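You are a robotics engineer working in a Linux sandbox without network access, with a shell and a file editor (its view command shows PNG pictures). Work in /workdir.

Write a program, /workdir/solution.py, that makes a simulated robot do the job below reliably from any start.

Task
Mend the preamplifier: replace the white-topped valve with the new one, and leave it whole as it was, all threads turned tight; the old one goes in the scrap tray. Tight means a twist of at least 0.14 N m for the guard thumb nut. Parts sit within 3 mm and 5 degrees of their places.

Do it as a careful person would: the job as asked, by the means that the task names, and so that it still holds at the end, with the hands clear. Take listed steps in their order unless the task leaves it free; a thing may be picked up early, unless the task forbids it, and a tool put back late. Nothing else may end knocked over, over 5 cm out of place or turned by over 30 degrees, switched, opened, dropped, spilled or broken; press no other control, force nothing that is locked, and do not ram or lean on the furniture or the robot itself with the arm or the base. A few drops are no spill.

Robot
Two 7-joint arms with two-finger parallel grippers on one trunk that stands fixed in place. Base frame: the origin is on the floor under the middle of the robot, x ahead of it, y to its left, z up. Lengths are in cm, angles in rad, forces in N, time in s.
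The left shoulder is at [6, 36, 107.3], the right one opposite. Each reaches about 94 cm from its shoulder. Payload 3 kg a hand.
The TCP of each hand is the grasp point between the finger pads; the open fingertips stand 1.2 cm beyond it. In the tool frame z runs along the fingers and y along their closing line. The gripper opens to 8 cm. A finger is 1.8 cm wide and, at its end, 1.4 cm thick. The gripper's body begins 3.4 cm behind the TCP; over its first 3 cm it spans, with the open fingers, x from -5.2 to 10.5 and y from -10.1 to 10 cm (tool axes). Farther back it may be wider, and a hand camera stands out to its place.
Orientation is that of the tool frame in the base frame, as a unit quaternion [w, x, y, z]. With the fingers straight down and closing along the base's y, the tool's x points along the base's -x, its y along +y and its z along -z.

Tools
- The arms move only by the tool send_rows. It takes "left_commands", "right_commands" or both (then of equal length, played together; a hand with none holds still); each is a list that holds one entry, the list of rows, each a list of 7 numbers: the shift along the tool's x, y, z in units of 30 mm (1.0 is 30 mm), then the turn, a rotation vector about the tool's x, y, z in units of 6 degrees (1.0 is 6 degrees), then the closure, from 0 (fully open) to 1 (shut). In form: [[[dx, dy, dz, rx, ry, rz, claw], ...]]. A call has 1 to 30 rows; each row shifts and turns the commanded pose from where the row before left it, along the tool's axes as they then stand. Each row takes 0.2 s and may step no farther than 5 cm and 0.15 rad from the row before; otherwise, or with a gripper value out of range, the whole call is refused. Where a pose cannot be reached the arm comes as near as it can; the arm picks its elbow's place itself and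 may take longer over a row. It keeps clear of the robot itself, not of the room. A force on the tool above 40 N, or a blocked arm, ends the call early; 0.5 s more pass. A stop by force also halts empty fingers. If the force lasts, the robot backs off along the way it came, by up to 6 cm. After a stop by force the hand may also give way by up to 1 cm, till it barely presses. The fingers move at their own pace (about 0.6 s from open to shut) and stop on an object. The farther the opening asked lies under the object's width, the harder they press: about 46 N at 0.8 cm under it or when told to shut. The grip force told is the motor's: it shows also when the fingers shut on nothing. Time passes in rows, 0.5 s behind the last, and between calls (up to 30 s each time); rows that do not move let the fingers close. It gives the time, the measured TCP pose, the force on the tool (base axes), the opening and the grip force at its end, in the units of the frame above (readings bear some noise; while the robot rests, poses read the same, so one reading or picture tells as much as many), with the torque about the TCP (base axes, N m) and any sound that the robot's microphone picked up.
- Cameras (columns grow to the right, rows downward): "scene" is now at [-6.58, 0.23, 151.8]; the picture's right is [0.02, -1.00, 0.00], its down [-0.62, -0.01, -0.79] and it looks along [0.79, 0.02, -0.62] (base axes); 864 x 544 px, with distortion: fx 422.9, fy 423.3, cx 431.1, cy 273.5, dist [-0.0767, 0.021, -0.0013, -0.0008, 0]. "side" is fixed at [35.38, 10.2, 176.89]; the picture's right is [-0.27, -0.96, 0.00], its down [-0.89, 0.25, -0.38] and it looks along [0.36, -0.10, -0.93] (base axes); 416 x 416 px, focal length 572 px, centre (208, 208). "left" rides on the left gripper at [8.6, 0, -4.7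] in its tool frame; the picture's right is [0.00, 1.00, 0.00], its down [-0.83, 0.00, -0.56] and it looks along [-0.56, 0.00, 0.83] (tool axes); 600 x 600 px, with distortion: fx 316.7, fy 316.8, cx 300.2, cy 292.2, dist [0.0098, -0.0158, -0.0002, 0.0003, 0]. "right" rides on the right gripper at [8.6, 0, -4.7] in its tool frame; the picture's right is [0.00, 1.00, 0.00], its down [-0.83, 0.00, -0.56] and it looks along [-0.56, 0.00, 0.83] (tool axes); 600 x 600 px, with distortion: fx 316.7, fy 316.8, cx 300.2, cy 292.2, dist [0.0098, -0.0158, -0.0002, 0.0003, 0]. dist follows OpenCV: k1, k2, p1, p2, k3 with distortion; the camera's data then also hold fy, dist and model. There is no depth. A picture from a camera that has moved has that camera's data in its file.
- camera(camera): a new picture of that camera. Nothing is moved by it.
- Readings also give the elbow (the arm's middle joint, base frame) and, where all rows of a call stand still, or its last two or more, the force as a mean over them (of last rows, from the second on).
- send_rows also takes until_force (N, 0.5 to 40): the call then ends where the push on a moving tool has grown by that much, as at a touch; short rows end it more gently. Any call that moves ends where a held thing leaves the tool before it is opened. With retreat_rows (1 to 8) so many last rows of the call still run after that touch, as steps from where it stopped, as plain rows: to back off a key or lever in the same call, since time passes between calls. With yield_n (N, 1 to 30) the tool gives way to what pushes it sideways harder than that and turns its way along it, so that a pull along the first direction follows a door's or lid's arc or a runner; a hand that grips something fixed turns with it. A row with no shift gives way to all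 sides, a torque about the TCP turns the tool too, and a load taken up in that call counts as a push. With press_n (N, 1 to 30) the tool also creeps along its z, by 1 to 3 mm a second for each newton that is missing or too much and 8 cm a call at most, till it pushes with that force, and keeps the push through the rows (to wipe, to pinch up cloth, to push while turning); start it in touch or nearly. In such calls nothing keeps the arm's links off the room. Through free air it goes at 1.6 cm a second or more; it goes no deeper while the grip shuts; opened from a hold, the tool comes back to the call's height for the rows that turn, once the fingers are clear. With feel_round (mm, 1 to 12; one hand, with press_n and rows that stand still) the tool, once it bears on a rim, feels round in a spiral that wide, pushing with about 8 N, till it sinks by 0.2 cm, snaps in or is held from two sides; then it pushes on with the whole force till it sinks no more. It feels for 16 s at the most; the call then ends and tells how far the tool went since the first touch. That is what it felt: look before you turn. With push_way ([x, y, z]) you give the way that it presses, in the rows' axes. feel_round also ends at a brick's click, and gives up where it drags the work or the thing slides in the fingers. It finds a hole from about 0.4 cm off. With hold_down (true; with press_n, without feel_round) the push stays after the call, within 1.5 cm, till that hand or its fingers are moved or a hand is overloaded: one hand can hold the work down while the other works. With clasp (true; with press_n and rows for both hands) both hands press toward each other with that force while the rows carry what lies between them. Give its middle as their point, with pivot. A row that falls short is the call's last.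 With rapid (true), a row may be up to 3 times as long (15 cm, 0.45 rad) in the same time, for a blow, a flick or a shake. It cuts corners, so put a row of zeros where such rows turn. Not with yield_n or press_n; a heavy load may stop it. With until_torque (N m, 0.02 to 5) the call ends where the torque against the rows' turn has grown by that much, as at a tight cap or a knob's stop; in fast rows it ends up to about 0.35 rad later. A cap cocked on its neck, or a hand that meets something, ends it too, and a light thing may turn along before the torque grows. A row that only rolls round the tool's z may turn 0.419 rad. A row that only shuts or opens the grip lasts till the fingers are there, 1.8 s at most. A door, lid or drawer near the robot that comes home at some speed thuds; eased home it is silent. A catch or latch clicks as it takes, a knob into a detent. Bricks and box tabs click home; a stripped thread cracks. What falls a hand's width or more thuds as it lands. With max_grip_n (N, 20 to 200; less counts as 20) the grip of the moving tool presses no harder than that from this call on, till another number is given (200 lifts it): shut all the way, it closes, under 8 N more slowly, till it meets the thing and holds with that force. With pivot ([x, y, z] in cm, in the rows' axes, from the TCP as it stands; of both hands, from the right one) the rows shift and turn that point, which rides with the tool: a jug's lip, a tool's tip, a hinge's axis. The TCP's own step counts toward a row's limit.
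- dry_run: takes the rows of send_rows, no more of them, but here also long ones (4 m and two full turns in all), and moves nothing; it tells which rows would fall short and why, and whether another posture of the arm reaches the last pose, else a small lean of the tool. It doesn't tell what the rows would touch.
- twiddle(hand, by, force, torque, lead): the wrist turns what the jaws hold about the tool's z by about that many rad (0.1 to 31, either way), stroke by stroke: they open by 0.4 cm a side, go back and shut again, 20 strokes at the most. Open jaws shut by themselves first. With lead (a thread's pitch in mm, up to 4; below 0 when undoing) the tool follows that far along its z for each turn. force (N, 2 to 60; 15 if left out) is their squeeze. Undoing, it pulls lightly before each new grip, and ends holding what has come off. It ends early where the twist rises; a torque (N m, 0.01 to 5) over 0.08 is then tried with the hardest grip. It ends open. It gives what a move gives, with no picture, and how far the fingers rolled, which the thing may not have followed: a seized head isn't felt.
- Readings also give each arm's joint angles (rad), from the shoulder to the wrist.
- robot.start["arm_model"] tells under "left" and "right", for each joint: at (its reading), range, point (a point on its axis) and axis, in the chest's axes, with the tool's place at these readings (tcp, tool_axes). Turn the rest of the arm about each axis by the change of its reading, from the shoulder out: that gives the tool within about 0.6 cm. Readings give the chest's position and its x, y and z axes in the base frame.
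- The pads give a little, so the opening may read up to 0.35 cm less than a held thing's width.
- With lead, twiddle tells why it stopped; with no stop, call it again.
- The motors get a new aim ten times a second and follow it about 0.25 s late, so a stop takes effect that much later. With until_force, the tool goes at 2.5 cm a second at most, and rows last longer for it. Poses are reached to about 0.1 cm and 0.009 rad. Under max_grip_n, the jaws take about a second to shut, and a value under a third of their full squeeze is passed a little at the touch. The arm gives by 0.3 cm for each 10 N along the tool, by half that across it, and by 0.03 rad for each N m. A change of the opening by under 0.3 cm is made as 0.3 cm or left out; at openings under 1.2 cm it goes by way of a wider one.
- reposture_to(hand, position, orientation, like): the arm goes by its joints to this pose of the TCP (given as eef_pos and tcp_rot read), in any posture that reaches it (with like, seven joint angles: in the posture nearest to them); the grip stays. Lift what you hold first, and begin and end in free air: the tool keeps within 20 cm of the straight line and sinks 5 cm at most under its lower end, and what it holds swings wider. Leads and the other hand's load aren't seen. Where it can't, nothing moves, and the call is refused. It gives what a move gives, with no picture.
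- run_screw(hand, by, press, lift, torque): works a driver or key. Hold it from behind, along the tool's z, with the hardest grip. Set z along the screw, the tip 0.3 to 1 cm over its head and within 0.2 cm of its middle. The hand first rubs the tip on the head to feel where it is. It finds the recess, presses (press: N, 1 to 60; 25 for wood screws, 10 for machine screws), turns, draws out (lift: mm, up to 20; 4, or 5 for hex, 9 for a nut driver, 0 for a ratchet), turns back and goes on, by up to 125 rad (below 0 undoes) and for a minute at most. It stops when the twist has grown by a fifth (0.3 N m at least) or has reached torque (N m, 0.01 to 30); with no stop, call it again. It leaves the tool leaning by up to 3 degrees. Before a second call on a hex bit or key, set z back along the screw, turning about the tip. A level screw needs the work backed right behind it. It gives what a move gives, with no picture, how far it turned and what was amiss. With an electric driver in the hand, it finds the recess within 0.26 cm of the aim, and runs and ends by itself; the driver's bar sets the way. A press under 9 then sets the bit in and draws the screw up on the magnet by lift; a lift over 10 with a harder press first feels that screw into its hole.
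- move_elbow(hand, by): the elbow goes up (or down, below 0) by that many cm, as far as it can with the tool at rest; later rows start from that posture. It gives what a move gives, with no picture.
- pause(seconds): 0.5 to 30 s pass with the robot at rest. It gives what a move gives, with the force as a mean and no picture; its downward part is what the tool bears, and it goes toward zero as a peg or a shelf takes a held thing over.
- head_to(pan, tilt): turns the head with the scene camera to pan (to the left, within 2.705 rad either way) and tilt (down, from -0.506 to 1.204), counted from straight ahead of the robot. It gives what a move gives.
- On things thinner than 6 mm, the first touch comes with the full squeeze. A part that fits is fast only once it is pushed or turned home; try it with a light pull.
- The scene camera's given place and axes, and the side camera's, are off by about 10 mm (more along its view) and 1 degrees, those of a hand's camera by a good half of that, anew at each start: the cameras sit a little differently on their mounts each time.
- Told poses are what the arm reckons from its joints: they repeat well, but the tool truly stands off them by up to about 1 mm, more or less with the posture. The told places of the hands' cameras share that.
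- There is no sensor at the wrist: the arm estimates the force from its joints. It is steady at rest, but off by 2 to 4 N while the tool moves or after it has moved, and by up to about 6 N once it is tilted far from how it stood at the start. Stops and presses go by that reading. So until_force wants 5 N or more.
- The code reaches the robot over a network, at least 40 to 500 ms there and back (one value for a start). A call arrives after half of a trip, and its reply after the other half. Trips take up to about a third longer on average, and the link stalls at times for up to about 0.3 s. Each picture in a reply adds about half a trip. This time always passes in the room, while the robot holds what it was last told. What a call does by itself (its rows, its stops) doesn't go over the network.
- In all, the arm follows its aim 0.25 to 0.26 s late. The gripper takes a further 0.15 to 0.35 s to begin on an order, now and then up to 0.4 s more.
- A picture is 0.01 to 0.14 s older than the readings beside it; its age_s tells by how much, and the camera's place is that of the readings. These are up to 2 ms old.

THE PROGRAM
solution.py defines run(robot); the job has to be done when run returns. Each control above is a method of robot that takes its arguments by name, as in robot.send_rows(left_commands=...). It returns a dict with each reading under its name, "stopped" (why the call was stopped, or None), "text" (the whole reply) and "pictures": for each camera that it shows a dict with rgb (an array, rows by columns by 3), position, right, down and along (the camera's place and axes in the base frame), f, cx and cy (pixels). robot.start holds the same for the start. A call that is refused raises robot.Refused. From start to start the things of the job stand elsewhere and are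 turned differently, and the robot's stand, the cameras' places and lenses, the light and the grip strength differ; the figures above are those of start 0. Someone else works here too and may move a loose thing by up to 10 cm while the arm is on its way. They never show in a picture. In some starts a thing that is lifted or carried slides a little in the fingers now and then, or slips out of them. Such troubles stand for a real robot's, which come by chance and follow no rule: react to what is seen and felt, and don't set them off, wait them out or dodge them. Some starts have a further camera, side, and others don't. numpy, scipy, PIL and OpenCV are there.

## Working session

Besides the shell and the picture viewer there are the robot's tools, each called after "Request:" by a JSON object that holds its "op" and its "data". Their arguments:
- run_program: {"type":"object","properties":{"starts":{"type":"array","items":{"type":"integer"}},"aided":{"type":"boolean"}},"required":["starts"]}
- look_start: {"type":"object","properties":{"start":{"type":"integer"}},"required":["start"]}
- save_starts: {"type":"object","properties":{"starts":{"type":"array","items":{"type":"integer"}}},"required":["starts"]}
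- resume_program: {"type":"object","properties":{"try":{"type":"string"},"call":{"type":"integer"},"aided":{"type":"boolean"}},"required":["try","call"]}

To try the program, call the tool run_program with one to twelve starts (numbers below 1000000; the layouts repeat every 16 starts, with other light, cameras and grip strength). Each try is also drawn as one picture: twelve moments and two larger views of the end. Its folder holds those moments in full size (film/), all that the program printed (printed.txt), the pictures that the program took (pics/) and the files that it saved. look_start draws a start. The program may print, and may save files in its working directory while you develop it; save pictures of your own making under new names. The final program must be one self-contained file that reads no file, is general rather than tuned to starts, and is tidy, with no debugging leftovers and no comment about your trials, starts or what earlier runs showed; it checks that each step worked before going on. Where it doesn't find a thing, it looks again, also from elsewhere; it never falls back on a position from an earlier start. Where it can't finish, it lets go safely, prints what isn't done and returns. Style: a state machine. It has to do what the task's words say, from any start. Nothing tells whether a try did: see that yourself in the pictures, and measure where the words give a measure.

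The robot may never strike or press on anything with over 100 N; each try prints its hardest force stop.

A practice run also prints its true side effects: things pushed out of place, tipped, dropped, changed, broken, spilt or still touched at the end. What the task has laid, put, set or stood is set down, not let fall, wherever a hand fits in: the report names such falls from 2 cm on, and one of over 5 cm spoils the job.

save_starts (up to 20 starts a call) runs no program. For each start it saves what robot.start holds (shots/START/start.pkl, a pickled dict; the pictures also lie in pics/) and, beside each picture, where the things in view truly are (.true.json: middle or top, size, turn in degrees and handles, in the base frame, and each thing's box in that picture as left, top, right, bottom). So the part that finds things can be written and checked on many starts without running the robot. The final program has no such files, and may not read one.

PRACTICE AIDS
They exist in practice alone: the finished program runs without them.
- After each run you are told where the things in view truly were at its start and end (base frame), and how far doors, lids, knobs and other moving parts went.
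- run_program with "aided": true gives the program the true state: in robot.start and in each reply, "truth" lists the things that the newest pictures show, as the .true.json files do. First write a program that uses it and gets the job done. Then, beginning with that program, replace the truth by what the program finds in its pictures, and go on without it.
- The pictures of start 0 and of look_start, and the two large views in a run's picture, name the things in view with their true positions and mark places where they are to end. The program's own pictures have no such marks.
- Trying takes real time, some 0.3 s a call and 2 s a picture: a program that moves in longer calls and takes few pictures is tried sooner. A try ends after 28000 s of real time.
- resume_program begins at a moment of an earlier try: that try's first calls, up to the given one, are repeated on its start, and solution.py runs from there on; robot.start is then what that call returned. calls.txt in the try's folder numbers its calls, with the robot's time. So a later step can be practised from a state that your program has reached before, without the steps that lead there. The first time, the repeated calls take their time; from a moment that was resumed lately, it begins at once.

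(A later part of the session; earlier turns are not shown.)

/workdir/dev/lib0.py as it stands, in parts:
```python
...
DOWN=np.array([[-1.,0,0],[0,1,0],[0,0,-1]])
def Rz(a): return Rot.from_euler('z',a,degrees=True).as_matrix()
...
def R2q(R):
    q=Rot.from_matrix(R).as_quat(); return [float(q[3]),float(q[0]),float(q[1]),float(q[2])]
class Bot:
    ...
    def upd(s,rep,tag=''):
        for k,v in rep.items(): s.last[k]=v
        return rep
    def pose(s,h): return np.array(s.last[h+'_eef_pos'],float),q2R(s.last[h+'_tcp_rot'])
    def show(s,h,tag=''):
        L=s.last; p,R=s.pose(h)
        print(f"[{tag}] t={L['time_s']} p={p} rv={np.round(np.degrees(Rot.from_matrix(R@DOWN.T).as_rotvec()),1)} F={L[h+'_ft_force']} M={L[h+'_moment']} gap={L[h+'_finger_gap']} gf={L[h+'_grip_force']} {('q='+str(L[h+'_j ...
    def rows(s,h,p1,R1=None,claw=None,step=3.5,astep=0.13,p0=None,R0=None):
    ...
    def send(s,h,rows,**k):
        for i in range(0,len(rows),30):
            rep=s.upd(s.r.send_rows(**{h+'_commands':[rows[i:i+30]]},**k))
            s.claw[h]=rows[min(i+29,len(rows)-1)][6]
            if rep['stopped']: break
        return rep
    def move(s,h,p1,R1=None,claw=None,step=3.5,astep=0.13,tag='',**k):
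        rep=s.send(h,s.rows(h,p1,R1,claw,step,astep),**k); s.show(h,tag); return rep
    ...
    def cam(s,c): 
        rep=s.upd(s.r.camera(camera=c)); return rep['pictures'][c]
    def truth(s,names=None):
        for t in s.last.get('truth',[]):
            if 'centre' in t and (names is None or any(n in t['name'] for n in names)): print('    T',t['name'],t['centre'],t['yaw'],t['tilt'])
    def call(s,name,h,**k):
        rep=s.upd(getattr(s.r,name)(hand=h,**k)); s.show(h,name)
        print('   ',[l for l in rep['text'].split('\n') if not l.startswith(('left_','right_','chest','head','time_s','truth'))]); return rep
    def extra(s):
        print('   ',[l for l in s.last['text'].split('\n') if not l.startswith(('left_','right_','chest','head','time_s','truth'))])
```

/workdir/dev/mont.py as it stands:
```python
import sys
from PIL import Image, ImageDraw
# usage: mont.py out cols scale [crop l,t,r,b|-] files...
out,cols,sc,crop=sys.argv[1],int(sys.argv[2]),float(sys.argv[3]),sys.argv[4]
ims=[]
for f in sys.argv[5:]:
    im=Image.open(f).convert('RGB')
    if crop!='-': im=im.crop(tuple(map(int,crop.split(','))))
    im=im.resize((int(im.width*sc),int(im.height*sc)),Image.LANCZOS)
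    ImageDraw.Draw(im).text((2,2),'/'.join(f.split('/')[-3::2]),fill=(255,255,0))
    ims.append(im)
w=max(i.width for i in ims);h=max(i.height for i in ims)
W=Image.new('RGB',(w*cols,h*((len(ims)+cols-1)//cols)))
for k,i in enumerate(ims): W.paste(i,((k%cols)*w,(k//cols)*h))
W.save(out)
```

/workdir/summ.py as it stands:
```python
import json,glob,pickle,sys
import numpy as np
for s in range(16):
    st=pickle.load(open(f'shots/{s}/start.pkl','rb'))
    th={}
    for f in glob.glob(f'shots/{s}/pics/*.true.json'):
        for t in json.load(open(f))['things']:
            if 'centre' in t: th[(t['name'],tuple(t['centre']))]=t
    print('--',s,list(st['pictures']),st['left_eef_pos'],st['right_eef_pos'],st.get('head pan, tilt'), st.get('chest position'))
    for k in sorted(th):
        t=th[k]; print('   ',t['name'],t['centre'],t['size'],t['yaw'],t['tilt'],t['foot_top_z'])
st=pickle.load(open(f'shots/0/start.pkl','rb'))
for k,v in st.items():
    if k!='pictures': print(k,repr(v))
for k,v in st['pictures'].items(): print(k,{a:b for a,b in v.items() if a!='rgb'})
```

Request:
{"op": "resume_program", "data": {"try": "005_start5", "call": 101, "aided": true}}

```text
start 5: the program ran to its end; ended at 498 s after 28 calls; force stops 0; side effects: amp dead is still touched; picture: runs/006_start5/film.png
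truly, at the start (base frame, cm): guard plate middle [71.1, 10.0, 93.9], turned -90.0 degrees; valve middle [71.8, 34.0, 81.5], turned 119.0 degrees; valve shield middle [71.1, 10.0, 88.8], turned -90.0 degrees; guard thumb nut middle [71.1, 15.6, 95.1], turned -90.0 degrees; guard thumb nut middle [71.1, 4.4, 95.1], turned -90.0 degrees; white-topped valve middle [71.1, 10.0, 88.7], turned -90.0 degrees; scrap tray top [71.9, -22.6, 80.4], turned -113.0 degrees; valve holder middle [72.1, 23.8, 81.0], turned -92.0 degrees; valve preamplifier middle [72.3, 10.0, 87.7], turned -90.0 degrees
truly, at the end (base frame, cm): guard plate middle [71.2, -11.2, 81.3], turned -172.0 degrees; valve middle [71.8, 34.0, 81.5], turned 119.0 degrees; valve shield middle [67.9, 44.0, 84.3], turned -84.0 degrees; guard thumb nut middle [69.7, -8.6, 80.8], turned -21.0 degrees; guard thumb nut middle [72.6, -2.0, 80.7], turned -4.0 degrees; white-topped valve middle [71.1, 10.1, 92.6], turned -90.0 degrees; scrap tray top [71.9, -22.6, 80.4], turned -113.0 degrees; valve preamplifier middle [72.2, 10.0, 87.7], turned -90.0 degrees; valve holder middle [72.1, 23.8, 81.0], turned -92.0 degrees; preamplifier leaflet middle [90.9, 8.4, 93.3], turned -93.0 degrees; scrap tray middle [71.9, -22.6, 81.2], turned -113.0 degrees; pencil middle [92.3, -18.4, 88.9], turned -29.0 degrees; top sideboard drawer middle [77.2, -8.0, 63.0], slid to 0.0 (shut 0.0, open 30.8); marker pen middle [95.3, -18.3, 87.1], turned 17.0 degrees; pen middle [92.6, -21.5, 87.5], turned 29.0 degrees; pen middle [97.5, -18.6, 87.5], turned -152.0 degrees
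truly, parts that move: top sideboard drawer slides from 0 (shut) to 308 (open) mm: 0 at the start, 0 to 0 on the way, 0 at the end
.98 91.26] rv=[-0.4  0.3 90.4] F=[-0.3, -1.8, -0.2] M=[0.16, 0.09, -0.12] gap=2.73 gf=36.9   
    ["left joints allow a turn about the tool's z of: [5.934, -0.524]"]
    T white-topped valve [71.1, 10.0, 89.4] -90.0 0
    T valve preamplifier [72.2, 10.0, 87.7] -90.0 0
    T preamplifier leaflet [90.9, 8.4, 93.3] -93.0 0
[] t=492.4 p=[71.1   9.95 91.52] rv=[ 0.   0.  90.4] F=[0.3, -1.5, -0.9] M=[0.13, 0.13, -0.23] gap=2.73 gf=37.1   
    ["left joints allow a turn about the tool's z of: [5.934, -0.349]"]
    T white-topped valve [71.1, 10.0, 89.7] -90.0 0
    T valve preamplifier [72.2, 10.0, 87.7] -90.0 0
    T preamplifier leaflet [90.9, 8.4, 93.3] -93.0 0
[] t=493.2 p=[71.06  9.94 91.76] rv=[-0.4  0.3 90.4] F=[1.0, -2.0, -0.8] M=[0.12, 0.26, -0.21] gap=2.73 gf=36.7   
    ["left joints allow a turn about the tool's z of: [5.934, -0.349]"]
    T white-topped valve [71.1, 10.0, 89.9] -90.0 0
    T valve preamplifier [72.2, 10.0, 87.7] -90.0 0
    T preamplifier leaflet [90.9, 8.4, 93.3] -93.0 0
[] t=494.1 p=[71.05  9.94 92.04] rv=[-0.4  0.3 90.4] F=[1.3, -1.8, -0.2] M=[0.16, 0.32, -0.18] gap=2.73 gf=37.2   
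    ["left joints allow a turn about the tool's z of: [5.934, -0.349]"]
    T white-topped valve [71.0, 10.0, 90.2] -90.0 0
    T valve preamplifier [72.2, 10.0, 87.7] -90.0 0
    T preamplifier leaflet [90.9, 8.4, 93.3] -93.0 0
[] t=495.0 p=[71.07  9.96 92.24] rv=[-0.4  0.3 90.4] F=[1.3, -1.4, 0.2] M=[0.12, 0.29, -0.26] gap=2.73 gf=36.6   
    ["left joints allow a turn about the tool's z of: [5.934, -0.349]"]
    T white-topped valve [71.0, 10.0, 90.4] -90.0 0
    T valve preamplifier [72.2, 10.0, 87.7] -90.0 0
    T preamplifier leaflet [90.9, 8.4, 93.3] -93.0 0
[] t=495.9 p=[71.04  9.91 92.5 ] rv=[ 0.   0.6 90.4] F=[0.8, -1.4, 0.1] M=[0.12, 0.22, -0.12] gap=2.73 gf=36.8   
    ["left joints allow a turn about the tool's z of: [5.934, -0.349]"]
    T white-topped valve [71.0, 10.0, 90.7] -90.0 0
    T valve preamplifier [72.2, 10.0, 87.7] -90.0 0
    T preamplifier leaflet [90.9, 8.4, 93.3] -93.0 0
[] t=496.8 p=[71.06  9.94 92.82] rv=[ 0.1 -0.1 90.4] F=[1.9, -1.7, -0.8] M=[0.16, 0.33, -0.13] gap=2.73 gf=37.0   
    ["left joints allow a turn about the tool's z of: [5.934, -0.349]"]
    T white-topped valve [71.0, 10.0, 91.0] -90.0 1
    T valve preamplifier [72.2, 10.0, 87.7] -90.0 0
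    T preamplifier leaflet [90.9, 8.4, 93.3] -93.0 0
[] t=497.7 p=[71.1  10.03 94.41] rv=[-0.3  0.3 90.4] F=[-0.4, -0.9, 0.5] M=[0.13, 0.08, -0.13] gap=2.73 gf=37.2
```

```bash
cd /workdir; sed -i "s/'head','time_s','truth'))/'head','time_s','truth','left joints','right joints'))/g; s/any(n in t\['name'\] for n in names)/any(n in t['name'] for n in names) and 'leaflet' not in t['name']/" dev/lib0.py; grep -v -e joints -e leaflet runs/006_start5/printed.txt | head -18; P=runs/006_start5/pics; ls $P | grep png | tr '\n' ' '; python3 dev/mont.py /tmp/a.png 3 1.6 130,180,480,560 $(ls $P/*left.png | tail -12 | sed -n '2p;7p;12p');  python3 dev/mont.py /tmp/b.png 1 4 320,130,520,320 $(ls $P/*scene.png | tail -1)
```

```text
[] t=479.8 p=[ 61.96   9.84 102.97] rv=[  0.1 -30.2   0.1] F=[1.3, 1.0, -0.8] M=[-0.17, 0.09, -0.16] gap=5.64 gf=0.0   
[q] t=483.7 p=[ 71.12  10.02 103.01] rv=[ 0.1 -0.1 89.8] F=[-0.6, -1.6, 1.0] M=[0.05, -0.03, 0.01] gap=4.32 gf=0.0 q=[0.71, 0.55, -0.428, 1.445, 0.232, 1.196, 1.822]  
[] t=485.0 p=[71.1  10.06 94.05] rv=[ 0.1 -0.1 89.8] F=[0.1, -0.7, 0.7] M=[0.02, 0.05, -0.18] gap=4.32 gf=0.0   
[] t=487.2 p=[71.03  9.96 90.53] rv=[-0.3  0.1 90.4] F=[0.4, -1.7, 1.7] M=[0.11, 0.06, -0.09] gap=4.32 gf=0.0   
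    T white-topped valve [71.1, 10.0, 88.7] -90.0 0
    T valve preamplifier [72.2, 10.0, 87.7] -90.0 0
[grip] t=488.8 p=[71.08  9.98 90.55] rv=[-0.3  0.3 90.4] F=[0.8, -1.4, 1.9] M=[0.06, 0.06, -0.09] gap=2.73 gf=36.5   
    T white-topped valve [71.1, 10.0, 88.7] -90.0 0
    T valve preamplifier [72.2, 10.0, 87.7] -90.0 0
[] t=489.7 p=[71.08  9.98 90.55] rv=[-0.3  0.3 90.4] F=[1.5, -1.8, -3.0] M=[0.04, 0.02, -0.08] gap=2.73 gf=37.2   
    T white-topped valve [71.1, 10.0, 88.7] -90.0 0
    T valve preamplifier [72.2, 10.0, 87.7] -90.0 0
[] t=490.6 p=[71.13  9.96 91.26] rv=[-0.4  0.3 90.4] F=[-2.6, -2.3, 1.4] M=[0.19, 0.14, -0.12] gap=2.73 gf=37.3   
    T white-topped valve [71.1, 10.0, 89.3] -90.0 0
    T valve preamplifier [72.2, 10.0, 87.7] -90.0 0
[] t=491.5 p=[71.12  9.98 91.26] rv=[-0.4  0.3 90.4] F=[-0.3, -1.8, -0.2] M=[0.16, 0.09, -0.12] gap=2.73 gf=36.9   
    T white-topped valve [71.1, 10.0, 89.4] -90.0 0
    T valve preamplifier [72.2, 10.0, 87.7] -90.0 0
119_left.png 125_left.png 126_scene.png 128_left.png 130_left.png 132_left.png 134_left.png 136_left.png 138_left.png 140_left.png 142_left.png 144_left.png 146_left.png 148_left.png 
```

View /tmp/a.png

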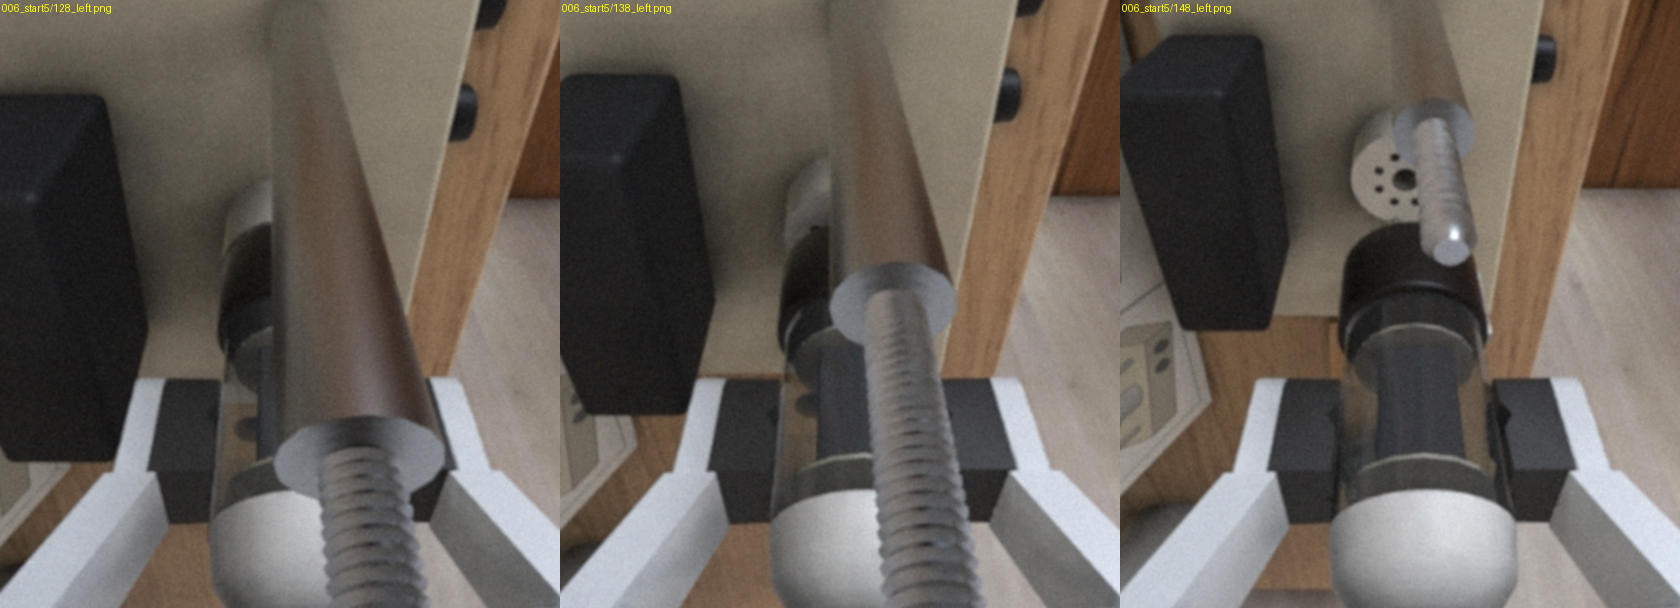

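```bash
cd /workdir; tail -1 runs/006_start5/calls.txt; cat >> dev/lib0.py <<'E'
    def exact(s,h,p,R,tag=''):
        s.send(h,s.rows(h,p,R)+[[0,0,0,0,0,0,s.claw[h]]]); s.show(h,tag)
E
cat > solution.py <<'E'
exec(open('/workdir/dev/lib0.py').read())
def run(robot):
    b=Bot(robot); h='left'; b.claw[h]=1; b.claw['right']=0
    for dx,dy,da in [(0,0,0),(0.12,0,0),(0,0.25,0),(0,0,6),(0,0,12),(0,0,25),(0,0,45)]:
        print('=====',dx,dy,da)
        Y=Rz(90.3+da)@DOWN
        b.exact(h,[71.07+dx,9.98+dy,93],Y)
        b.move(h,[71.07+dx,9.98+dy,90.2],Y,step=0.15,until_force=6);b.cam(h); b.truth(['white','preamp'])
        b.move(h,[71.07+dx,9.98+dy,89.6],Y,step=0.1,until_force=18);b.extra();b.cam(h); b.truth(['white','preamp'])
        b.move(h,b.pose(h)[0]*[1,1,0]+[0,0,93],Y,step=0.3);b.extra()
E
```

```text
129 497.8 s camera
```

Request:
{"op": "resume_program", "data": {"try": "006_start5", "call": 129, "aided": true}}

```text
start 5: the program ran to its end; ended at 570 s after 42 calls; force stops 0; side effects: amp dead is still touched; picture: runs/007_start5/film.png
truly, at the start (base frame, cm): guard plate middle [71.1, 10.0, 93.9], turned -90.0 degrees; valve middle [71.8, 34.0, 81.5], turned 119.0 degrees; valve shield middle [71.1, 10.0, 88.8], turned -90.0 degrees; guard thumb nut middle [71.1, 15.6, 95.1], turned -90.0 degrees; guard thumb nut middle [71.1, 4.4, 95.1], turned -90.0 degrees; white-topped valve middle [71.1, 10.0, 88.7], turned -90.0 degrees; scrap tray top [71.9, -22.6, 80.4], turned -113.0 degrees; valve holder middle [72.1, 23.8, 81.0], turned -92.0 degrees; valve preamplifier middle [72.3, 10.0, 87.7], turned -90.0 degrees
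truly, at the end (base frame, cm): guard plate middle [71.2, -11.2, 81.3], turned -172.0 degrees; valve middle [71.8, 34.0, 81.5], turned 119.0 degrees; valve shield middle [67.9, 44.0, 84.3], turned -84.0 degrees; guard thumb nut middle [69.7, -8.6, 80.8], turned -21.0 degrees; guard thumb nut middle [72.6, -2.0, 80.7], turned -4.0 degrees; white-topped valve middle [70.4, 9.2, 90.1], turned -50.0 degrees; scrap tray top [71.9, -22.6, 80.4], turned -113.0 degrees; valve preamplifier middle [72.2, 10.0, 87.7], turned -90.0 degrees; valve holder middle [72.1, 23.8, 81.0], turned -92.0 degrees; preamplifier leaflet middle [90.9, 8.4, 93.3], turned -93.0 degrees; scrap tray middle [71.9, -22.6, 81.2], turned -113.0 degrees; top sideboard drawer middle [77.2, -8.0, 63.0], slid to 0.0 (shut 0.0, open 30.8); pencil middle [92.3, -18.4, 88.9], turned -29.0 degrees; marker pen middle [95.3, -18.3, 87.1], turned 17.0 degrees; pen middle [92.6, -21.5, 87.5], turned 29.0 degrees; pen middle [97.5, -18.6, 87.5], turned -152.0 degrees
truly, parts that move: top sideboard drawer slides from 0 (shut) to 308 (open) mm: 0 at the start, 0 to 0 on the way, 0 at the end
04] gap=2.73 gf=36.9  stopped in row 11 (left hand): the force on the tool changed by as muc 
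    ["stopped in row 11 (left hand): the force on the tool changed by as much as was asked; the commanded pose now lies on the row's line, as far along as the tool got"]
    T white-topped valve [71.1, 10.0, 88.8] -78.0 0
    T valve preamplifier [72.2, 10.0, 87.7] -90.0 0
[] t=550.0 p=[71.03 10.   92.93] rv=[ -0.1   0.1 102.3] F=[0.1, -0.6, 0.2] M=[0.05, 0.11, -0.17] gap=2.73 gf=36.8   
    []
===== 0 0 25
[] t=551.2 p=[71.09  9.87 93.01] rv=[ -0.1  -0.3 115.2] F=[0.3, 0.1, 0.1] M=[-0.08, 0.13, -0.09] gap=2.73 gf=36.9   
[] t=554.0 p=[71.09  9.98 91.73] rv=[ -0.3  -0.1 115.3] F=[2.1, -1.6, 1.5] M=[0.1, 0.27, 0.02] gap=2.73 gf=36.9  stopped in row 11 (left hand): the force on the tool changed by as muc 
    T white-topped valve [71.1, 10.0, 89.9] -65.0 0
    T valve preamplifier [72.2, 10.0, 87.7] -90.0 0
[] t=557.1 p=[71.15  9.99 91.74] rv=[  0.3   0.  115.3] F=[2.2, -2.9, 1.7] M=[0.01, 0.27, 0.01] gap=2.73 gf=36.3  stopped in row 12 (left hand): the force on the tool changed by as muc 
    ["stopped in row 12 (left hand): the force on the tool changed by as much as was asked; the commanded pose now lies on the row's line, as far along as the tool got"]
    T white-topped valve [71.1, 10.0, 89.9] -65.0 1
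    T valve preamplifier [72.2, 10.0, 87.7] -90.0 0
[] t=558.8 p=[71.05 10.03 92.94] rv=[  0.3   0.  115.3] F=[1.0, -1.0, 0.0] M=[-0.02, 0.16, -0.37] gap=2.73 gf=36.7   
    []
===== 0 0 45
[] t=560.1 p=[71.1   9.96 92.95] rv=[ -0.3  -0.1 130.5] F=[1.0, -1.6, 0.8] M=[0.11, 0.14, -0.11] gap=2.73 gf=37.1   
[] t=564.1 p=[70.68  9.78 91.94] rv=[ -0.1   0.  130.6] F=[1.7, -1.7, -0.8] M=[0.22, 0.26, -0.17] gap=2.73 gf=36.9  stopped in row 17 (left hand): the force on the tool changed by as muc 
    T white-topped valve [70.6, 9.8, 90.1] -50.0 0
    T valve preamplifier [72.2, 10.0, 87.7] -90.0 0
[] t=568.0 p=[70.49  9.33 91.93] rv=[ -1.   -0.3 130.5] F=[2.0, -1.8, 0.1] M=[0.17, 0.32, -0.2] gap=2.73 gf=36.5  stopped in row 16 (left hand): the force on the tool changed by as muc 
    ["stopped in row 16 (left hand): the force on the tool changed by as much as was asked; the commanded pose now lies on the row's line, as far along as the tool got"]
    T white-topped valve [70.5, 9.4, 90.1] -50.0 1
    T valve preamplifier [72.2, 10.0, 87.7] -90.0 0
[] t=569.5 p=[70.42  9.14 91.93] rv=[ -1.   -0.3 130.5] F=[0.9, -1.1, -0.3] M=[0.14, 0.22, -0.2] gap=2.73 gf=37.4   
    []
```

```bash
cd /workdir; grep -v '^    \[\]' $(ls -d runs/* | tail -1)/printed.txt | cut -c1-190
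```

```text
===== 0 0 0
[] t=498.8 p=[71.01  9.9  93.05] rv=[-0.4  0.3 90.4] F=[0.2, -1.4, 0.4] M=[0.12, 0.02, 0.01] gap=2.73 gf=36.8   
[] t=503.6 p=[71.1   9.96 90.68] rv=[ 0.1 -0.1 90.4] F=[1.0, -0.3, 0.8] M=[0.12, 0.04, 0.07] gap=2.73 gf=36.8  stopped in row 20 (left hand): the force on the tool changed by as muc 
    T white-topped valve [71.1, 10.0, 88.8] -90.0 0
    T valve preamplifier [72.2, 10.0, 87.7] -90.0 0
[] t=506.9 p=[71.1   9.93 90.67] rv=[ 0.1 -0.1 89.8] F=[0.2, -0.5, 0.7] M=[0.12, 0.04, -0.04] gap=2.73 gf=37.3  stopped in row 11 (left hand): the force on the tool changed by as muc 
    ["stopped in row 11 (left hand): the force on the tool changed by as much as was asked; the commanded pose now lies on the row's line, as far along as the tool got"]
    T white-topped valve [71.1, 10.0, 88.8] -91.0 0
    T valve preamplifier [72.2, 10.0, 87.7] -90.0 0
[] t=509.1 p=[71.09  9.94 93.01] rv=[ 0.  -0.1 90.4] F=[1.2, -1.8, 0.2] M=[0.29, 0.24, -0.28] gap=2.73 gf=36.9   
===== 0.12 0 0
[] t=510.1 p=[71.13  9.96 92.92] rv=[ 0.  -0.1 90.4] F=[1.5, -1.6, -0.6] M=[0.23, 0.3, -0.19] gap=2.73 gf=36.5   
[] t=514.7 p=[71.12  9.95 90.67] rv=[ 0.  -0.1 90.4] F=[-0.1, -2.0, 0.6] M=[0.13, 0.06, 0.05] gap=2.73 gf=37.2  stopped in row 19 (left hand): the force on the tool changed by as muc 
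    T white-topped valve [71.1, 10.0, 88.8] -90.0 0
    T valve preamplifier [72.2, 10.0, 87.7] -90.0 0
[] t=517.4 p=[71.16  9.95 90.66] rv=[-0.1  0.5 89.8] F=[-0.5, -1.8, 1.9] M=[0.2, 0.1, 0.08] gap=2.73 gf=36.9  stopped in row 10 (left hand): the force on the tool changed by as muc 
    ["stopped in row 10 (left hand): the force on the tool changed by as much as was asked; the commanded pose now lies on the row's line, as far along as the tool got"]
    T white-topped valve [71.1, 10.0, 88.8] -91.0 0
    T valve preamplifier [72.2, 10.0, 87.7] -90.0 0
[] t=519.7 p=[71.14  9.99 92.95] rv=[ 0.3  0.1 90.4] F=[2.7, -1.2, 0.7] M=[0.24, 0.34, -0.24] gap=2.73 gf=36.7   
===== 0 0.25 0
[] t=520.7 p=[71.1  10.21 92.91] rv=[-0.1 -0.3 90.3] F=[1.3, -2.0, 0.8] M=[0.27, 0.21, -0.14] gap=2.73 gf=36.9   
[] t=523.6 p=[71.14 10.2  91.93] rv=[-0.1 -0.3 90.3] F=[2.1, 0.1, 1.7] M=[-0.05, 0.18, -0.03] gap=2.73 gf=37.7  stopped in row 12 (left hand): the force on the tool changed by as muc 
    T white-topped valve [71.1, 10.3, 90.1] -90.0 1
    T valve preamplifier [72.2, 10.0, 87.7] -90.0 0
[] t=526.8 p=[71.2  10.16 91.94] rv=[-0.4 -0.4 90.4] F=[0.6, 0.3, 0.7] M=[-0.03, 0.05, -0.06] gap=2.73 gf=37.2  stopped in row 12 (left hand): the force on the tool changed by as muc 
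    ["stopped in row 12 (left hand): the force on the tool changed by as much as was asked; the commanded pose now lies on the row's line, as far along as the tool got"]
    T white-topped valve [71.2, 10.2, 90.1] -90.0 1
    T valve preamplifier [72.2, 10.0, 87.7] -90.0 0
[] t=528.3 p=[71.13 10.25 92.88] rv=[ 0.3  0.4 90.4] F=[-0.4, -2.2, -0.5] M=[0.17, -0.09, -0.12] gap=2.73 gf=36.8   
===== 0 0 6
[] t=529.3 p=[71.05  9.98 93.06] rv=[ 0.  -0.1 96.3] F=[0.2, -0.9, 0.0] M=[-0.02, 0.1, -0.12] gap=2.73 gf=36.5   
[] t=533.7 p=[71.07  9.95 90.68] rv=[ 0.1 -0.1 96.2] F=[0.6, -1.6, 2.1] M=[0.16, 0.08, 0.04] gap=2.73 gf=37.5  stopped in row 19 (left hand): the force on the tool changed by as muc 
    T white-topped valve [71.1, 10.0, 88.8] -84.0 1
    T valve preamplifier [72.2, 10.0, 87.7] -90.0 0
[] t=536.9 p=[71.11  9.94 90.67] rv=[-0.4 -0.1 96.2] F=[0.5, -2.0, 2.2] M=[0.14, 0.09, -0.02] gap=2.73 gf=36.9  stopped in row 11 (left hand): the force on the tool changed by as muc 
    ["stopped in row 11 (left hand): the force on the tool changed by as much as was asked; the commanded pose now lies on the row's line, as far along as the tool got"]
    T white-topped valve [71.1, 10.0, 88.8] -84.0 0
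    T valve preamplifier [72.2, 10.0, 87.7] -90.0 0
[] t=539.2 p=[71.05  9.98 92.94] rv=[ 0.1 -0.1 96.6] F=[1.0, -2.2, -0.2] M=[0.21, 0.21, -0.28] gap=2.73 gf=36.8   
===== 0 0 12
[] t=540.1 p=[71.05  9.98 93.01] rv=[  0.1  -0.1 101.9] F=[0.2, -1.4, -0.5] M=[0.21, 0.12, -0.3] gap=2.73 gf=37.5   
[] t=544.5 p=[71.11  9.95 90.67] rv=[  0.3   0.3 102.3] F=[1.9, -1.5, 1.6] M=[0.07, 0.27, 0.07] gap=2.73 gf=36.8  stopped in row 19 (left hand): the force on the tool changed by as muc 
    T white-topped valve [71.1, 10.0, 88.8] -78.0 1
    T valve preamplifier [72.2, 10.0, 87.7] -90.0 0
[] t=547.7 p=[71.1   9.97 90.67] rv=[ -0.1   0.1 102.3] F=[1.7, -1.4, 2.7] M=[0.09, 0.14, -0.04] gap=2.73 gf=36.9  stopped in row 11 (left hand): the force on the tool changed by as muc 
    ["stopped in row 11 (left hand): the force on the tool changed by as much as was asked; the commanded pose now lies on the row's line, as far along as the tool got"]
    T white-topped valve [71.1, 10.0, 88.8] -78.0 0
    T valve preamplifier [72.2, 10.0, 87.7] -90.0 0
[] t=550.0 p=[71.03 10.   92.93] rv=[ -0.1   0.1 102.3] F=[0.1, -0.6, 0.2] M=[0.05, 0.11, -0.17] gap=2.73 gf=36.8   
===== 0 0 25
[] t=551.2 p=[71.09  9.87 93.01] rv=[ -0.1  -0.3 115.2] F=[0.3, 0.1, 0.1] M=[-0.08, 0.13, -0.09] gap=2.73 gf=36.9   
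[] t=554.0 p=[71.09  9.98 91.73] rv=[ -0.3  -0.1 115.3] F=[2.1, -1.6, 1.5] M=[0.1, 0.27, 0.02] gap=2.73 gf=36.9  stopped in row 11 (left hand): the force on the tool changed by as muc 
    T white-topped valve [71.1, 10.0, 89.9] -65.0 0
    T valve preamplifier [72.2, 10.0, 87.7] -90.0 0
[] t=557.1 p=[71.15  9.99 91.74] rv=[  0.3   0.  115.3] F=[2.2, -2.9, 1.7] M=[0.01, 0.27, 0.01] gap=2.73 gf=36.3  stopped in row 12 (left hand): the force on the tool changed by as muc 
    ["stopped in row 12 (left hand): the force on the tool changed by as much as was asked; the commanded pose now lies on the row's line, as far along as the tool got"]
    T white-topped valve [71.1, 10.0, 89.9] -65.0 1
    T valve preamplifier [72.2, 10.0, 87.7] -90.0 0
[] t=558.8 p=[71.05 10.03 92.94] rv=[  0.3   0.  115.3] F=[1.0, -1.0, 0.0] M=[-0.02, 0.16, -0.37] gap=2.73 gf=36.7   
===== 0 0 45
[] t=560.1 p=[71.1   9.96 92.95] rv=[ -0.3  -0.1 130.5] F=[1.0, -1.6, 0.8] M=[0.11, 0.14, -0.11] gap=2.73 gf=37.1   
[] t=564.1 p=[70.68  9.78 91.94] rv=[ -0.1   0.  130.6] F=[1.7, -1.7, -0.8] M=[0.22, 0.26, -0.17] gap=2.73 gf=36.9  stopped in row 17 (left hand): the force on the tool changed by as muc 
    T white-topped valve [70.6, 9.8, 90.1] -50.0 0
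    T valve preamplifier [72.2, 10.0, 87.7] -90.0 0
[] t=568.0 p=[70.49  9.33 91.93] rv=[ -1.   -0.3 130.5] F=[2.0, -1.8, 0.1] M=[0.17, 0.32, -0.2] gap=2.73 gf=36.5  stopped in row 16 (left hand): the force on the tool changed by as muc 
    ["stopped in row 16 (left hand): the force on the tool changed by as much as was asked; the commanded pose now lies on the row's line, as far along as the tool got"]
    T white-topped valve [70.5, 9.4, 90.1] -50.0 1
    T valve preamplifier [72.2, 10.0, 87.7] -90.0 0
[] t=569.5 p=[70.42  9.14 91.93] rv=[ -1.   -0.3 130.5] F=[0.9, -1.1, -0.3] M=[0.14, 0.22, -0.2] gap=2.73 gf=37.4   
```

```bash
cd /workdir; cat > solution.py <<'E'
exec(open('/workdir/dev/lib0.py').read())
def run(robot):
    b=Bot(robot); h='left'; b.claw[h]=1; b.claw['right']=0
    Z=[0,0,0,0,0,0,1]
    for f in (8,14,20,26,30):
        b.send(h,[Z]*8,press_n=f); b.show(h,f'press{f}'); b.extra(); b.cam(h); b.truth(['white','preamp'])
    p,R=b.pose(h)
    for i in range(5):
        b.send(h,[[0,0,-0.1/3,0,0,0,1],Z,Z]); b.show(h,'pull'); b.extra()
    b.send(h,[[0,0,-1/3,0,0,0,1]]*4+[Z,Z]); b.show(h,'pull'); b.extra()
    r=robot.dry_run(left_commands=[[[0,0,-1,0,0,0,1],[0,-20,0,0,0,0,1]]]); print(r['text'])
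    b.call('reposture_to',h,position=[71.1,10,102],orientation=R2q(Rz(90)@DOWN))
    for i in range(3): b.send(h,[Z]*3); b.show(h)
    for d in ([0.03,0,0],[0.03,0,0],[0.03,0,0],[0.03,0,0],[-0.03,0,0],[-0.03,0,0],[-0.03,0,0],[-0.03,0,0],[0,1,0],[0,-1,0],[1,0,0],[-1,0,0],[0,0,-1],[0,0,1]):
        b.send(h,[[*(np.array(d)/3),0,0,0,1]]); b.show(h,str(d))
    b.send(h,[Z]*10); b.show(h)
E
```

```text
(no output)
```

Request:
{"op": "resume_program", "data": {"try": "007_start5", "call": 132, "aided": true}}

```text
start 5: the program ran to its end; ended at 542 s after 36 calls; force stops 0; side effects: amp dead is still touched; picture: runs/008_start5/film.png
truly, at the start (base frame, cm): guard plate middle [71.1, 10.0, 93.9], turned -90.0 degrees; valve middle [71.8, 34.0, 81.5], turned 119.0 degrees; valve shield middle [71.1, 10.0, 88.8], turned -90.0 degrees; guard thumb nut middle [71.1, 15.6, 95.1], turned -90.0 degrees; guard thumb nut middle [71.1, 4.4, 95.1], turned -90.0 degrees; white-topped valve middle [71.1, 10.0, 88.7], turned -90.0 degrees; scrap tray top [71.9, -22.6, 80.4], turned -113.0 degrees; valve holder middle [72.1, 23.8, 81.0], turned -92.0 degrees; valve preamplifier middle [72.3, 10.0, 87.7], turned -90.0 degrees
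truly, at the end (base frame, cm): guard plate middle [71.2, -11.2, 81.3], turned -172.0 degrees; valve middle [71.8, 34.0, 81.5], turned 119.0 degrees; valve shield middle [67.9, 44.0, 84.3], turned -84.0 degrees; guard thumb nut middle [69.7, -8.6, 80.8], turned -21.0 degrees; guard thumb nut middle [72.6, -2.0, 80.7], turned -4.0 degrees; white-topped valve middle [71.1, 10.0, 100.2], turned -90.0 degrees; scrap tray top [71.9, -22.6, 80.4], turned -113.0 degrees; valve preamplifier middle [72.2, 10.0, 87.7], turned -90.0 degrees; preamplifier leaflet middle [90.9, 8.4, 93.3], turned -93.0 degrees; valve holder middle [72.1, 23.8, 81.0], turned -92.0 degrees; pencil middle [92.3, -18.4, 88.9], turned -29.0 degrees; scrap tray middle [71.9, -22.6, 81.2], turned -113.0 degrees; marker pen middle [95.3, -18.3, 87.1], turned 17.0 degrees; pen middle [92.6, -21.5, 87.5], turned 29.0 degrees; pen middle [97.5, -18.6, 87.5], turned -152.0 degrees; pen pot middle [95.0, -20.0, 84.9], turned -90.0 degrees
truly, parts that move: top sideboard drawer slides from 0 (shut) to 308 (open) mm: 0 at the start, 0 to 0 on the way, 0 at the end
is stretched; short by 49.4 cm and 0.0 rad; no clear posture reaches the last pose from here)
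[reposture_to] t=524.6 p=[ 71.11  10.02 101.99] rv=[ 0.1 -0.1 90.1] F=[-0.1, -0.8, 0.4] M=[0.06, 0.16, -0.16] gap=2.73 gf=36.9   
    []
[] t=525.8 p=[ 71.11  10.02 101.99] rv=[ 0.1 -0.1 90.1] F=[-0.2, -0.8, 0.4] M=[0.06, 0.15, -0.16] gap=2.73 gf=36.3   
[] t=526.9 p=[ 71.11  10.02 101.99] rv=[ 0.1 -0.1 90.1] F=[-0.1, -0.9, 0.4] M=[0.07, 0.16, -0.16] gap=2.73 gf=36.3   
[] t=528.1 p=[ 71.11  10.02 101.99] rv=[ 0.1 -0.1 90.1] F=[-0.1, -0.8, 0.4] M=[0.07, 0.16, -0.17] gap=2.73 gf=37.0   
[[0.03, 0, 0]] t=528.9 p=[ 71.11  10.02 101.99] rv=[ 0.1 -0.1 90.1] F=[-0.1, -0.8, 0.5] M=[0.07, 0.16, -0.16] gap=2.73 gf=36.9   
[[0.03, 0, 0]] t=529.7 p=[ 71.14   9.91 101.97] rv=[ 0.1 -0.1 90.1] F=[0.2, -0.7, 0.1] M=[0.02, 0.26, -0.17] gap=2.73 gf=36.9   
[[0.03, 0, 0]] t=530.5 p=[ 71.14   9.92 101.97] rv=[ 0.1 -0.1 90.1] F=[0.2, -0.8, 0.1] M=[0.02, 0.25, -0.17] gap=2.73 gf=36.7   
[[0.03, 0, 0]] t=531.2 p=[ 71.13   9.92 101.97] rv=[ 0.1 -0.1 90.1] F=[0.3, -0.7, 0.2] M=[0.01, 0.26, -0.16] gap=2.73 gf=36.9   
[[-0.03, 0, 0]] t=532.0 p=[ 71.13   9.92 101.97] rv=[ 0.1 -0.1 90.1] F=[0.1, -0.7, 0.2] M=[0.01, 0.25, -0.16] gap=2.73 gf=37.0   
[[-0.03, 0, 0]] t=532.8 p=[ 71.14   9.92 101.97] rv=[ 0.1 -0.1 90.1] F=[0.2, -0.6, 0.0] M=[0.01, 0.26, -0.16] gap=2.73 gf=36.7   
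[[-0.03, 0, 0]] t=533.6 p=[ 71.14   9.92 101.97] rv=[ 0.1 -0.1 90.1] F=[0.2, -0.8, 0.1] M=[0.01, 0.26, -0.16] gap=2.73 gf=36.7   
[[-0.03, 0, 0]] t=534.3 p=[ 71.12  10.04 101.95] rv=[ 0.1 -0.1 90.1] F=[0.5, -1.1, 0.4] M=[0.04, 0.29, -0.11] gap=2.73 gf=36.9   
[[0, 1, 0]] t=535.1 p=[ 70.05  10.07 101.98] rv=[ 0.  -0.1 90.1] F=[1.0, -0.9, 0.4] M=[0.2, 0.29, -0.04] gap=2.73 gf=36.4   
[[0, -1, 0]] t=536.0 p=[ 71.09   9.99 101.97] rv=[ 0.1 -0.1 90.1] F=[-0.7, -0.4, -0.2] M=[0.0, 0.05, -0.05] gap=2.73 gf=36.7   
[[1, 0, 0]] t=536.8 p=[ 71.1    9.03 101.99] rv=[ 0.1 -0.1 90.1] F=[0.0, -1.3, -0.1] M=[0.12, 0.13, -0.06] gap=2.73 gf=36.4   
[[-1, 0, 0]] t=537.6 p=[ 71.08   9.99 101.99] rv=[ 0.1 -0.1 90.1] F=[-0.1, -2.5, 0.8] M=[0.25, 0.06, -0.12] gap=2.73 gf=37.0   
[[0, 0, -1]] t=538.4 p=[ 71.1   10.   102.96] rv=[ 0.1 -0.1 90.1] F=[-1.1, -2.0, -0.7] M=[0.11, -0.11, -0.19] gap=2.73 gf=36.9   
[[0, 0, 1]] t=539.2 p=[ 71.09  10.01 101.97] rv=[ 0.1 -0.1 90.1] F=[0.2, -2.0, 1.1] M=[0.15, 0.12, -0.04] gap=2.73 gf=37.1   
[] t=541.7 p=[ 71.1  10.  102. ] rv=[ 0.1 -0.1 90.1] F=[0.3, -2.1, 1.1] M=[0.15, 0.12, -0.05] gap=2.73 gf=36.9
```

```bash
cd /workdir; grep -v '^    \[\]' $(ls -d runs/* | tail -1)/printed.txt | cut -c1-330 | head -32
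```

```text
[press8] t=505.9 p=[71.12  9.92 90.67] rv=[-0.1 -0.1 90.4] F=[0.2, 0.0, 7.0] M=[0.11, -0.04, 0.04] gap=2.73 gf=36.5   
    T white-topped valve [71.1, 10.0, 88.8] -90.0 0
    T valve preamplifier [72.2, 10.0, 87.7] -90.0 0
[press14] t=508.2 p=[71.12  9.9  90.66] rv=[-0.1 -0.1 90.4] F=[-2.0, 0.9, 13.6] M=[0.15, 0.08, 0.05] gap=2.73 gf=36.8   
    T white-topped valve [71.1, 10.0, 88.8] -90.0 0
    T valve preamplifier [72.2, 10.0, 87.7] -90.0 0
[press20] t=510.5 p=[71.13  9.91 90.65] rv=[-0.3 -0.1 90.4] F=[-3.0, -0.2, 18.7] M=[0.18, 0.14, 0.04] gap=2.73 gf=36.6   
    T white-topped valve [71.1, 10.0, 88.8] -90.0 0
    T valve preamplifier [72.2, 10.0, 87.7] -90.0 0
[press26] t=512.8 p=[71.1   9.96 90.55] rv=[-0.3 -0.1 90.3] F=[-11.7, 3.0, 26.6] M=[0.2, 0.13, 0.03] gap=2.73 gf=37.1   
    ['heard: snap']
    T white-topped valve [71.1, 10.0, 88.7] -90.0 0
    T valve preamplifier [72.2, 10.0, 87.7] -90.0 0
[press30] t=515.1 p=[71.1   9.96 90.54] rv=[-0.4 -0.3 90.4] F=[-11.9, 4.0, 30.1] M=[0.24, 0.03, 0.01] gap=2.73 gf=37.1   
    T white-topped valve [71.1, 10.0, 88.7] -90.0 0
    T valve preamplifier [72.2, 10.0, 87.7] -90.0 0
[pull] t=516.4 p=[71.1   9.96 90.54] rv=[-0.3 -0.1 90.2] F=[-9.8, 2.6, 26.5] M=[0.2, 0.11, 0.2] gap=2.73 gf=37.0   
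[pull] t=517.5 p=[71.1   9.96 90.53] rv=[-0.3 -0.3 90.1] F=[-9.8, 2.8, 26.5] M=[0.19, 0.03, 0.22] gap=2.73 gf=37.4   
[pull] t=518.7 p=[71.1   9.95 90.53] rv=[-0.1 -0.1 90.1] F=[-9.5, 3.1, 25.0] M=[0.19, -0.01, 0.19] gap=2.73 gf=37.0   
[pull] t=519.9 p=[71.1   9.95 90.53] rv=[-0.1 -0.1 90. ] F=[-10.3, 2.8, 23.9] M=[0.17, -0.05, 0.17] gap=2.73 gf=36.8   
[pull] t=521.1 p=[71.1   9.95 90.52] rv=[-0.1 -0.3 90. ] F=[-6.3, 2.1, 20.4] M=[0.31, 0.11, 0.09] gap=2.73 gf=37.5   
[pull] t=522.9 p=[71.06  9.92 93.36] rv=[ 0.3 -0.1 89.8] F=[1.4, -0.5, 0.0] M=[0.01, 0.2, -0.17] gap=2.73 gf=37.0   
    ['heard: pop']
left hand would fall short: row 2 (row 2: the arm is stretched; short by 49.4 cm and 0.0 rad; no clear posture reaches the last pose from here)
[reposture_to] t=524.6 p=[ 71.11  10.02 101.99] rv=[ 0.1 -0.1 90.1] F=[-0.1, -0.8, 0.4] M=[0.06, 0.16, -0.16] gap=2.73 gf=36.9   
[] t=525.8 p=[ 71.11  10.02 101.99] rv=[ 0.1 -0.1 90.1] F=[-0.2, -0.8, 0.4] M=[0.06, 0.15, -0.16] gap=2.73 gf=36.3   
[] t=526.9 p=[ 71.11  10.02 101.99] rv=[ 0.1 -0.1 90.1] F=[-0.1, -0.9, 0.4] M=[0.07, 0.16, -0.16] gap=2.73 gf=36.3   
[] t=528.1 p=[ 71.11  10.02 101.99] rv=[ 0.1 -0.1 90.1] F=[-0.1, -0.8, 0.4] M=[0.07, 0.16, -0.17] gap=2.73 gf=37.0   
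[[0.03, 0, 0]] t=528.9 p=[ 71.11  10.02 101.99] rv=[ 0.1 -0.1 90.1] F=[-0.1, -0.8, 0.5] M=[0.07, 0.16, -0.16] gap=2.73 gf=36.9   
[[0.03, 0, 0]] t=529.7 p=[ 71.14   9.91 101.97] rv=[ 0.1 -0.1 90.1] F=[0.2, -0.7, 0.1] M=[0.02, 0.26, -0.17] gap=2.73 gf=36.9   
[[0.03, 0, 0]] t=530.5 p=[ 71.14   9.92 101.97] rv=[ 0.1 -0.1 90.1] F=[0.2, -0.8, 0.1] M=[0.02, 0.25, -0.17] gap=2.73 gf=36.7   
[[0.03, 0, 0]] t=531.2 p=[ 71.13   9.92 101.97] rv=[ 0.1 -0.1 90.1] F=[0.3, -0.7, 0.2] M=[0.01, 0.26, -0.16] gap=2.73 gf=36.9   
```

```bash
cd /workdir
python3 - <<'E'
s=open('dev/lib0.py').read()
s+='''
class Bot2(Bot):
    """tracks the commanded pose"""
    def __init__(s,robot):
        super().__init__(robot); s.cmd={h:s.pose(h) for h in('left','right')}
    def rows(s,h,p1,R1=None,claw=None,step=3.5,astep=0.13):
        return super().rows(h,p1,R1,claw,step,astep,*s.cmd[h])
    def send(s,h,rows,**k):
        rep=super().send(h,rows,**k)
        if rep['stopped'] or 'press_n' in k: s.cmd[h]=s.pose(h)
        else:
            p,R=s.cmd[h]
            for r in rows: p=p+R@np.array(r[:3])*3; R=R@Rot.from_rotvec(np.radians(np.array(r[3:6])*6)).as_matrix()
            s.cmd[h]=(p,R)
        return rep
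    def call(s,name,h,**k):
        rep=super().call(name,h,**k); s.cmd[h]=s.pose(h); return rep
    def sync(s,h,p,R):
        s.upd(s.r.reposture_to(hand=h,position=list(map(float,p)),orientation=R2q(R),like=s.last[h+'_joint angles'])); s.cmd[h]=(np.array(p,float),R); s.show(h,'sync')
'''
open('dev/lib0.py','w').write(s)
E
grep -n -E "^(4[0-9]|5[0-9]|6[0-9]|7[0-9]|8[0-2]) " runs/005_start5/calls.txt | cut -d: -f2 | tr '\n' ';'
cat > solution.py <<'E'
exec(open('/workdir/dev/lib0.py').read())
def run(robot):
    b=Bot2(robot); h='left'; b.claw[h]=1; b.claw['right']=0
    Y=Rz(80)@DOWN; Z=[0,0,0,0,0,0,1]
    b.sync(h,[71.1,4.42,99],Y)
    for dx in (0.3,0.2,0.12,0.0):
        b.move(h,[71.1+dx,4.42,97.6],Y)
        b.move(h,[71.1+dx,4.42,96.0],Y,step=0.12,until_force=5); b.cam(h); b.truth(['nut'])
        if dx: b.move(h,[71.1+dx,4.42,98],Y); b.sync(h,[71.1,4.42,99],Y)
    for i in range(4):
        r=b.call('twiddle',h,by=31,lead=1.0,force=20,torque=0.2); b.cam(h); b.truth(['nut'])
        if r['stopped']: break
    r=b.call('twiddle',h,by=1,lead=1.0,force=40,torque=0.3); b.cam(h); b.truth(['nut'])
E
```

```text
40 414.2 s send_rows;41 414.2 s camera;42 415.5 s send_rows;43 415.6 s camera;44 416.6 s send_rows;45 418.4 s send_rows;46 420.5 s send_rows;47 420.6 s camera;48 421.8 s send_rows;49 423.0 s send_rows;50 423.0 s camera;51 424.6 s send_rows;52 424.7 s camera;53 426.3 s send_rows;54 426.4 s camera;55 428.0 s send_rows;56 428.1 s camera;57 430.3 s send_rows;58 430.3 s camera;59 432.0 s send_rows;60 432.0 s camera;61 433.1 s send_rows;62 433.1 s camera;63 436.3 s send_rows;64 438.4 s send_rows;65 439.5 s send_rows;66 439.6 s camera;67 440.8 s send_rows;68 441.8 s send_rows;69 441.9 s camera;70 443.7 s send_rows;71 443.8 s camera;72 446.0 s send_rows;73 446.0 s camera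;74 450.5 s send_rows;75 450.5 s camera;76 452.4 s send_rows;77 452.4 s camera;78 453.8 s send_rows;79 453.9 s camera;80 455.3 s send_rows;81 455.4 s camera;82 458.0 s send_rows;
```

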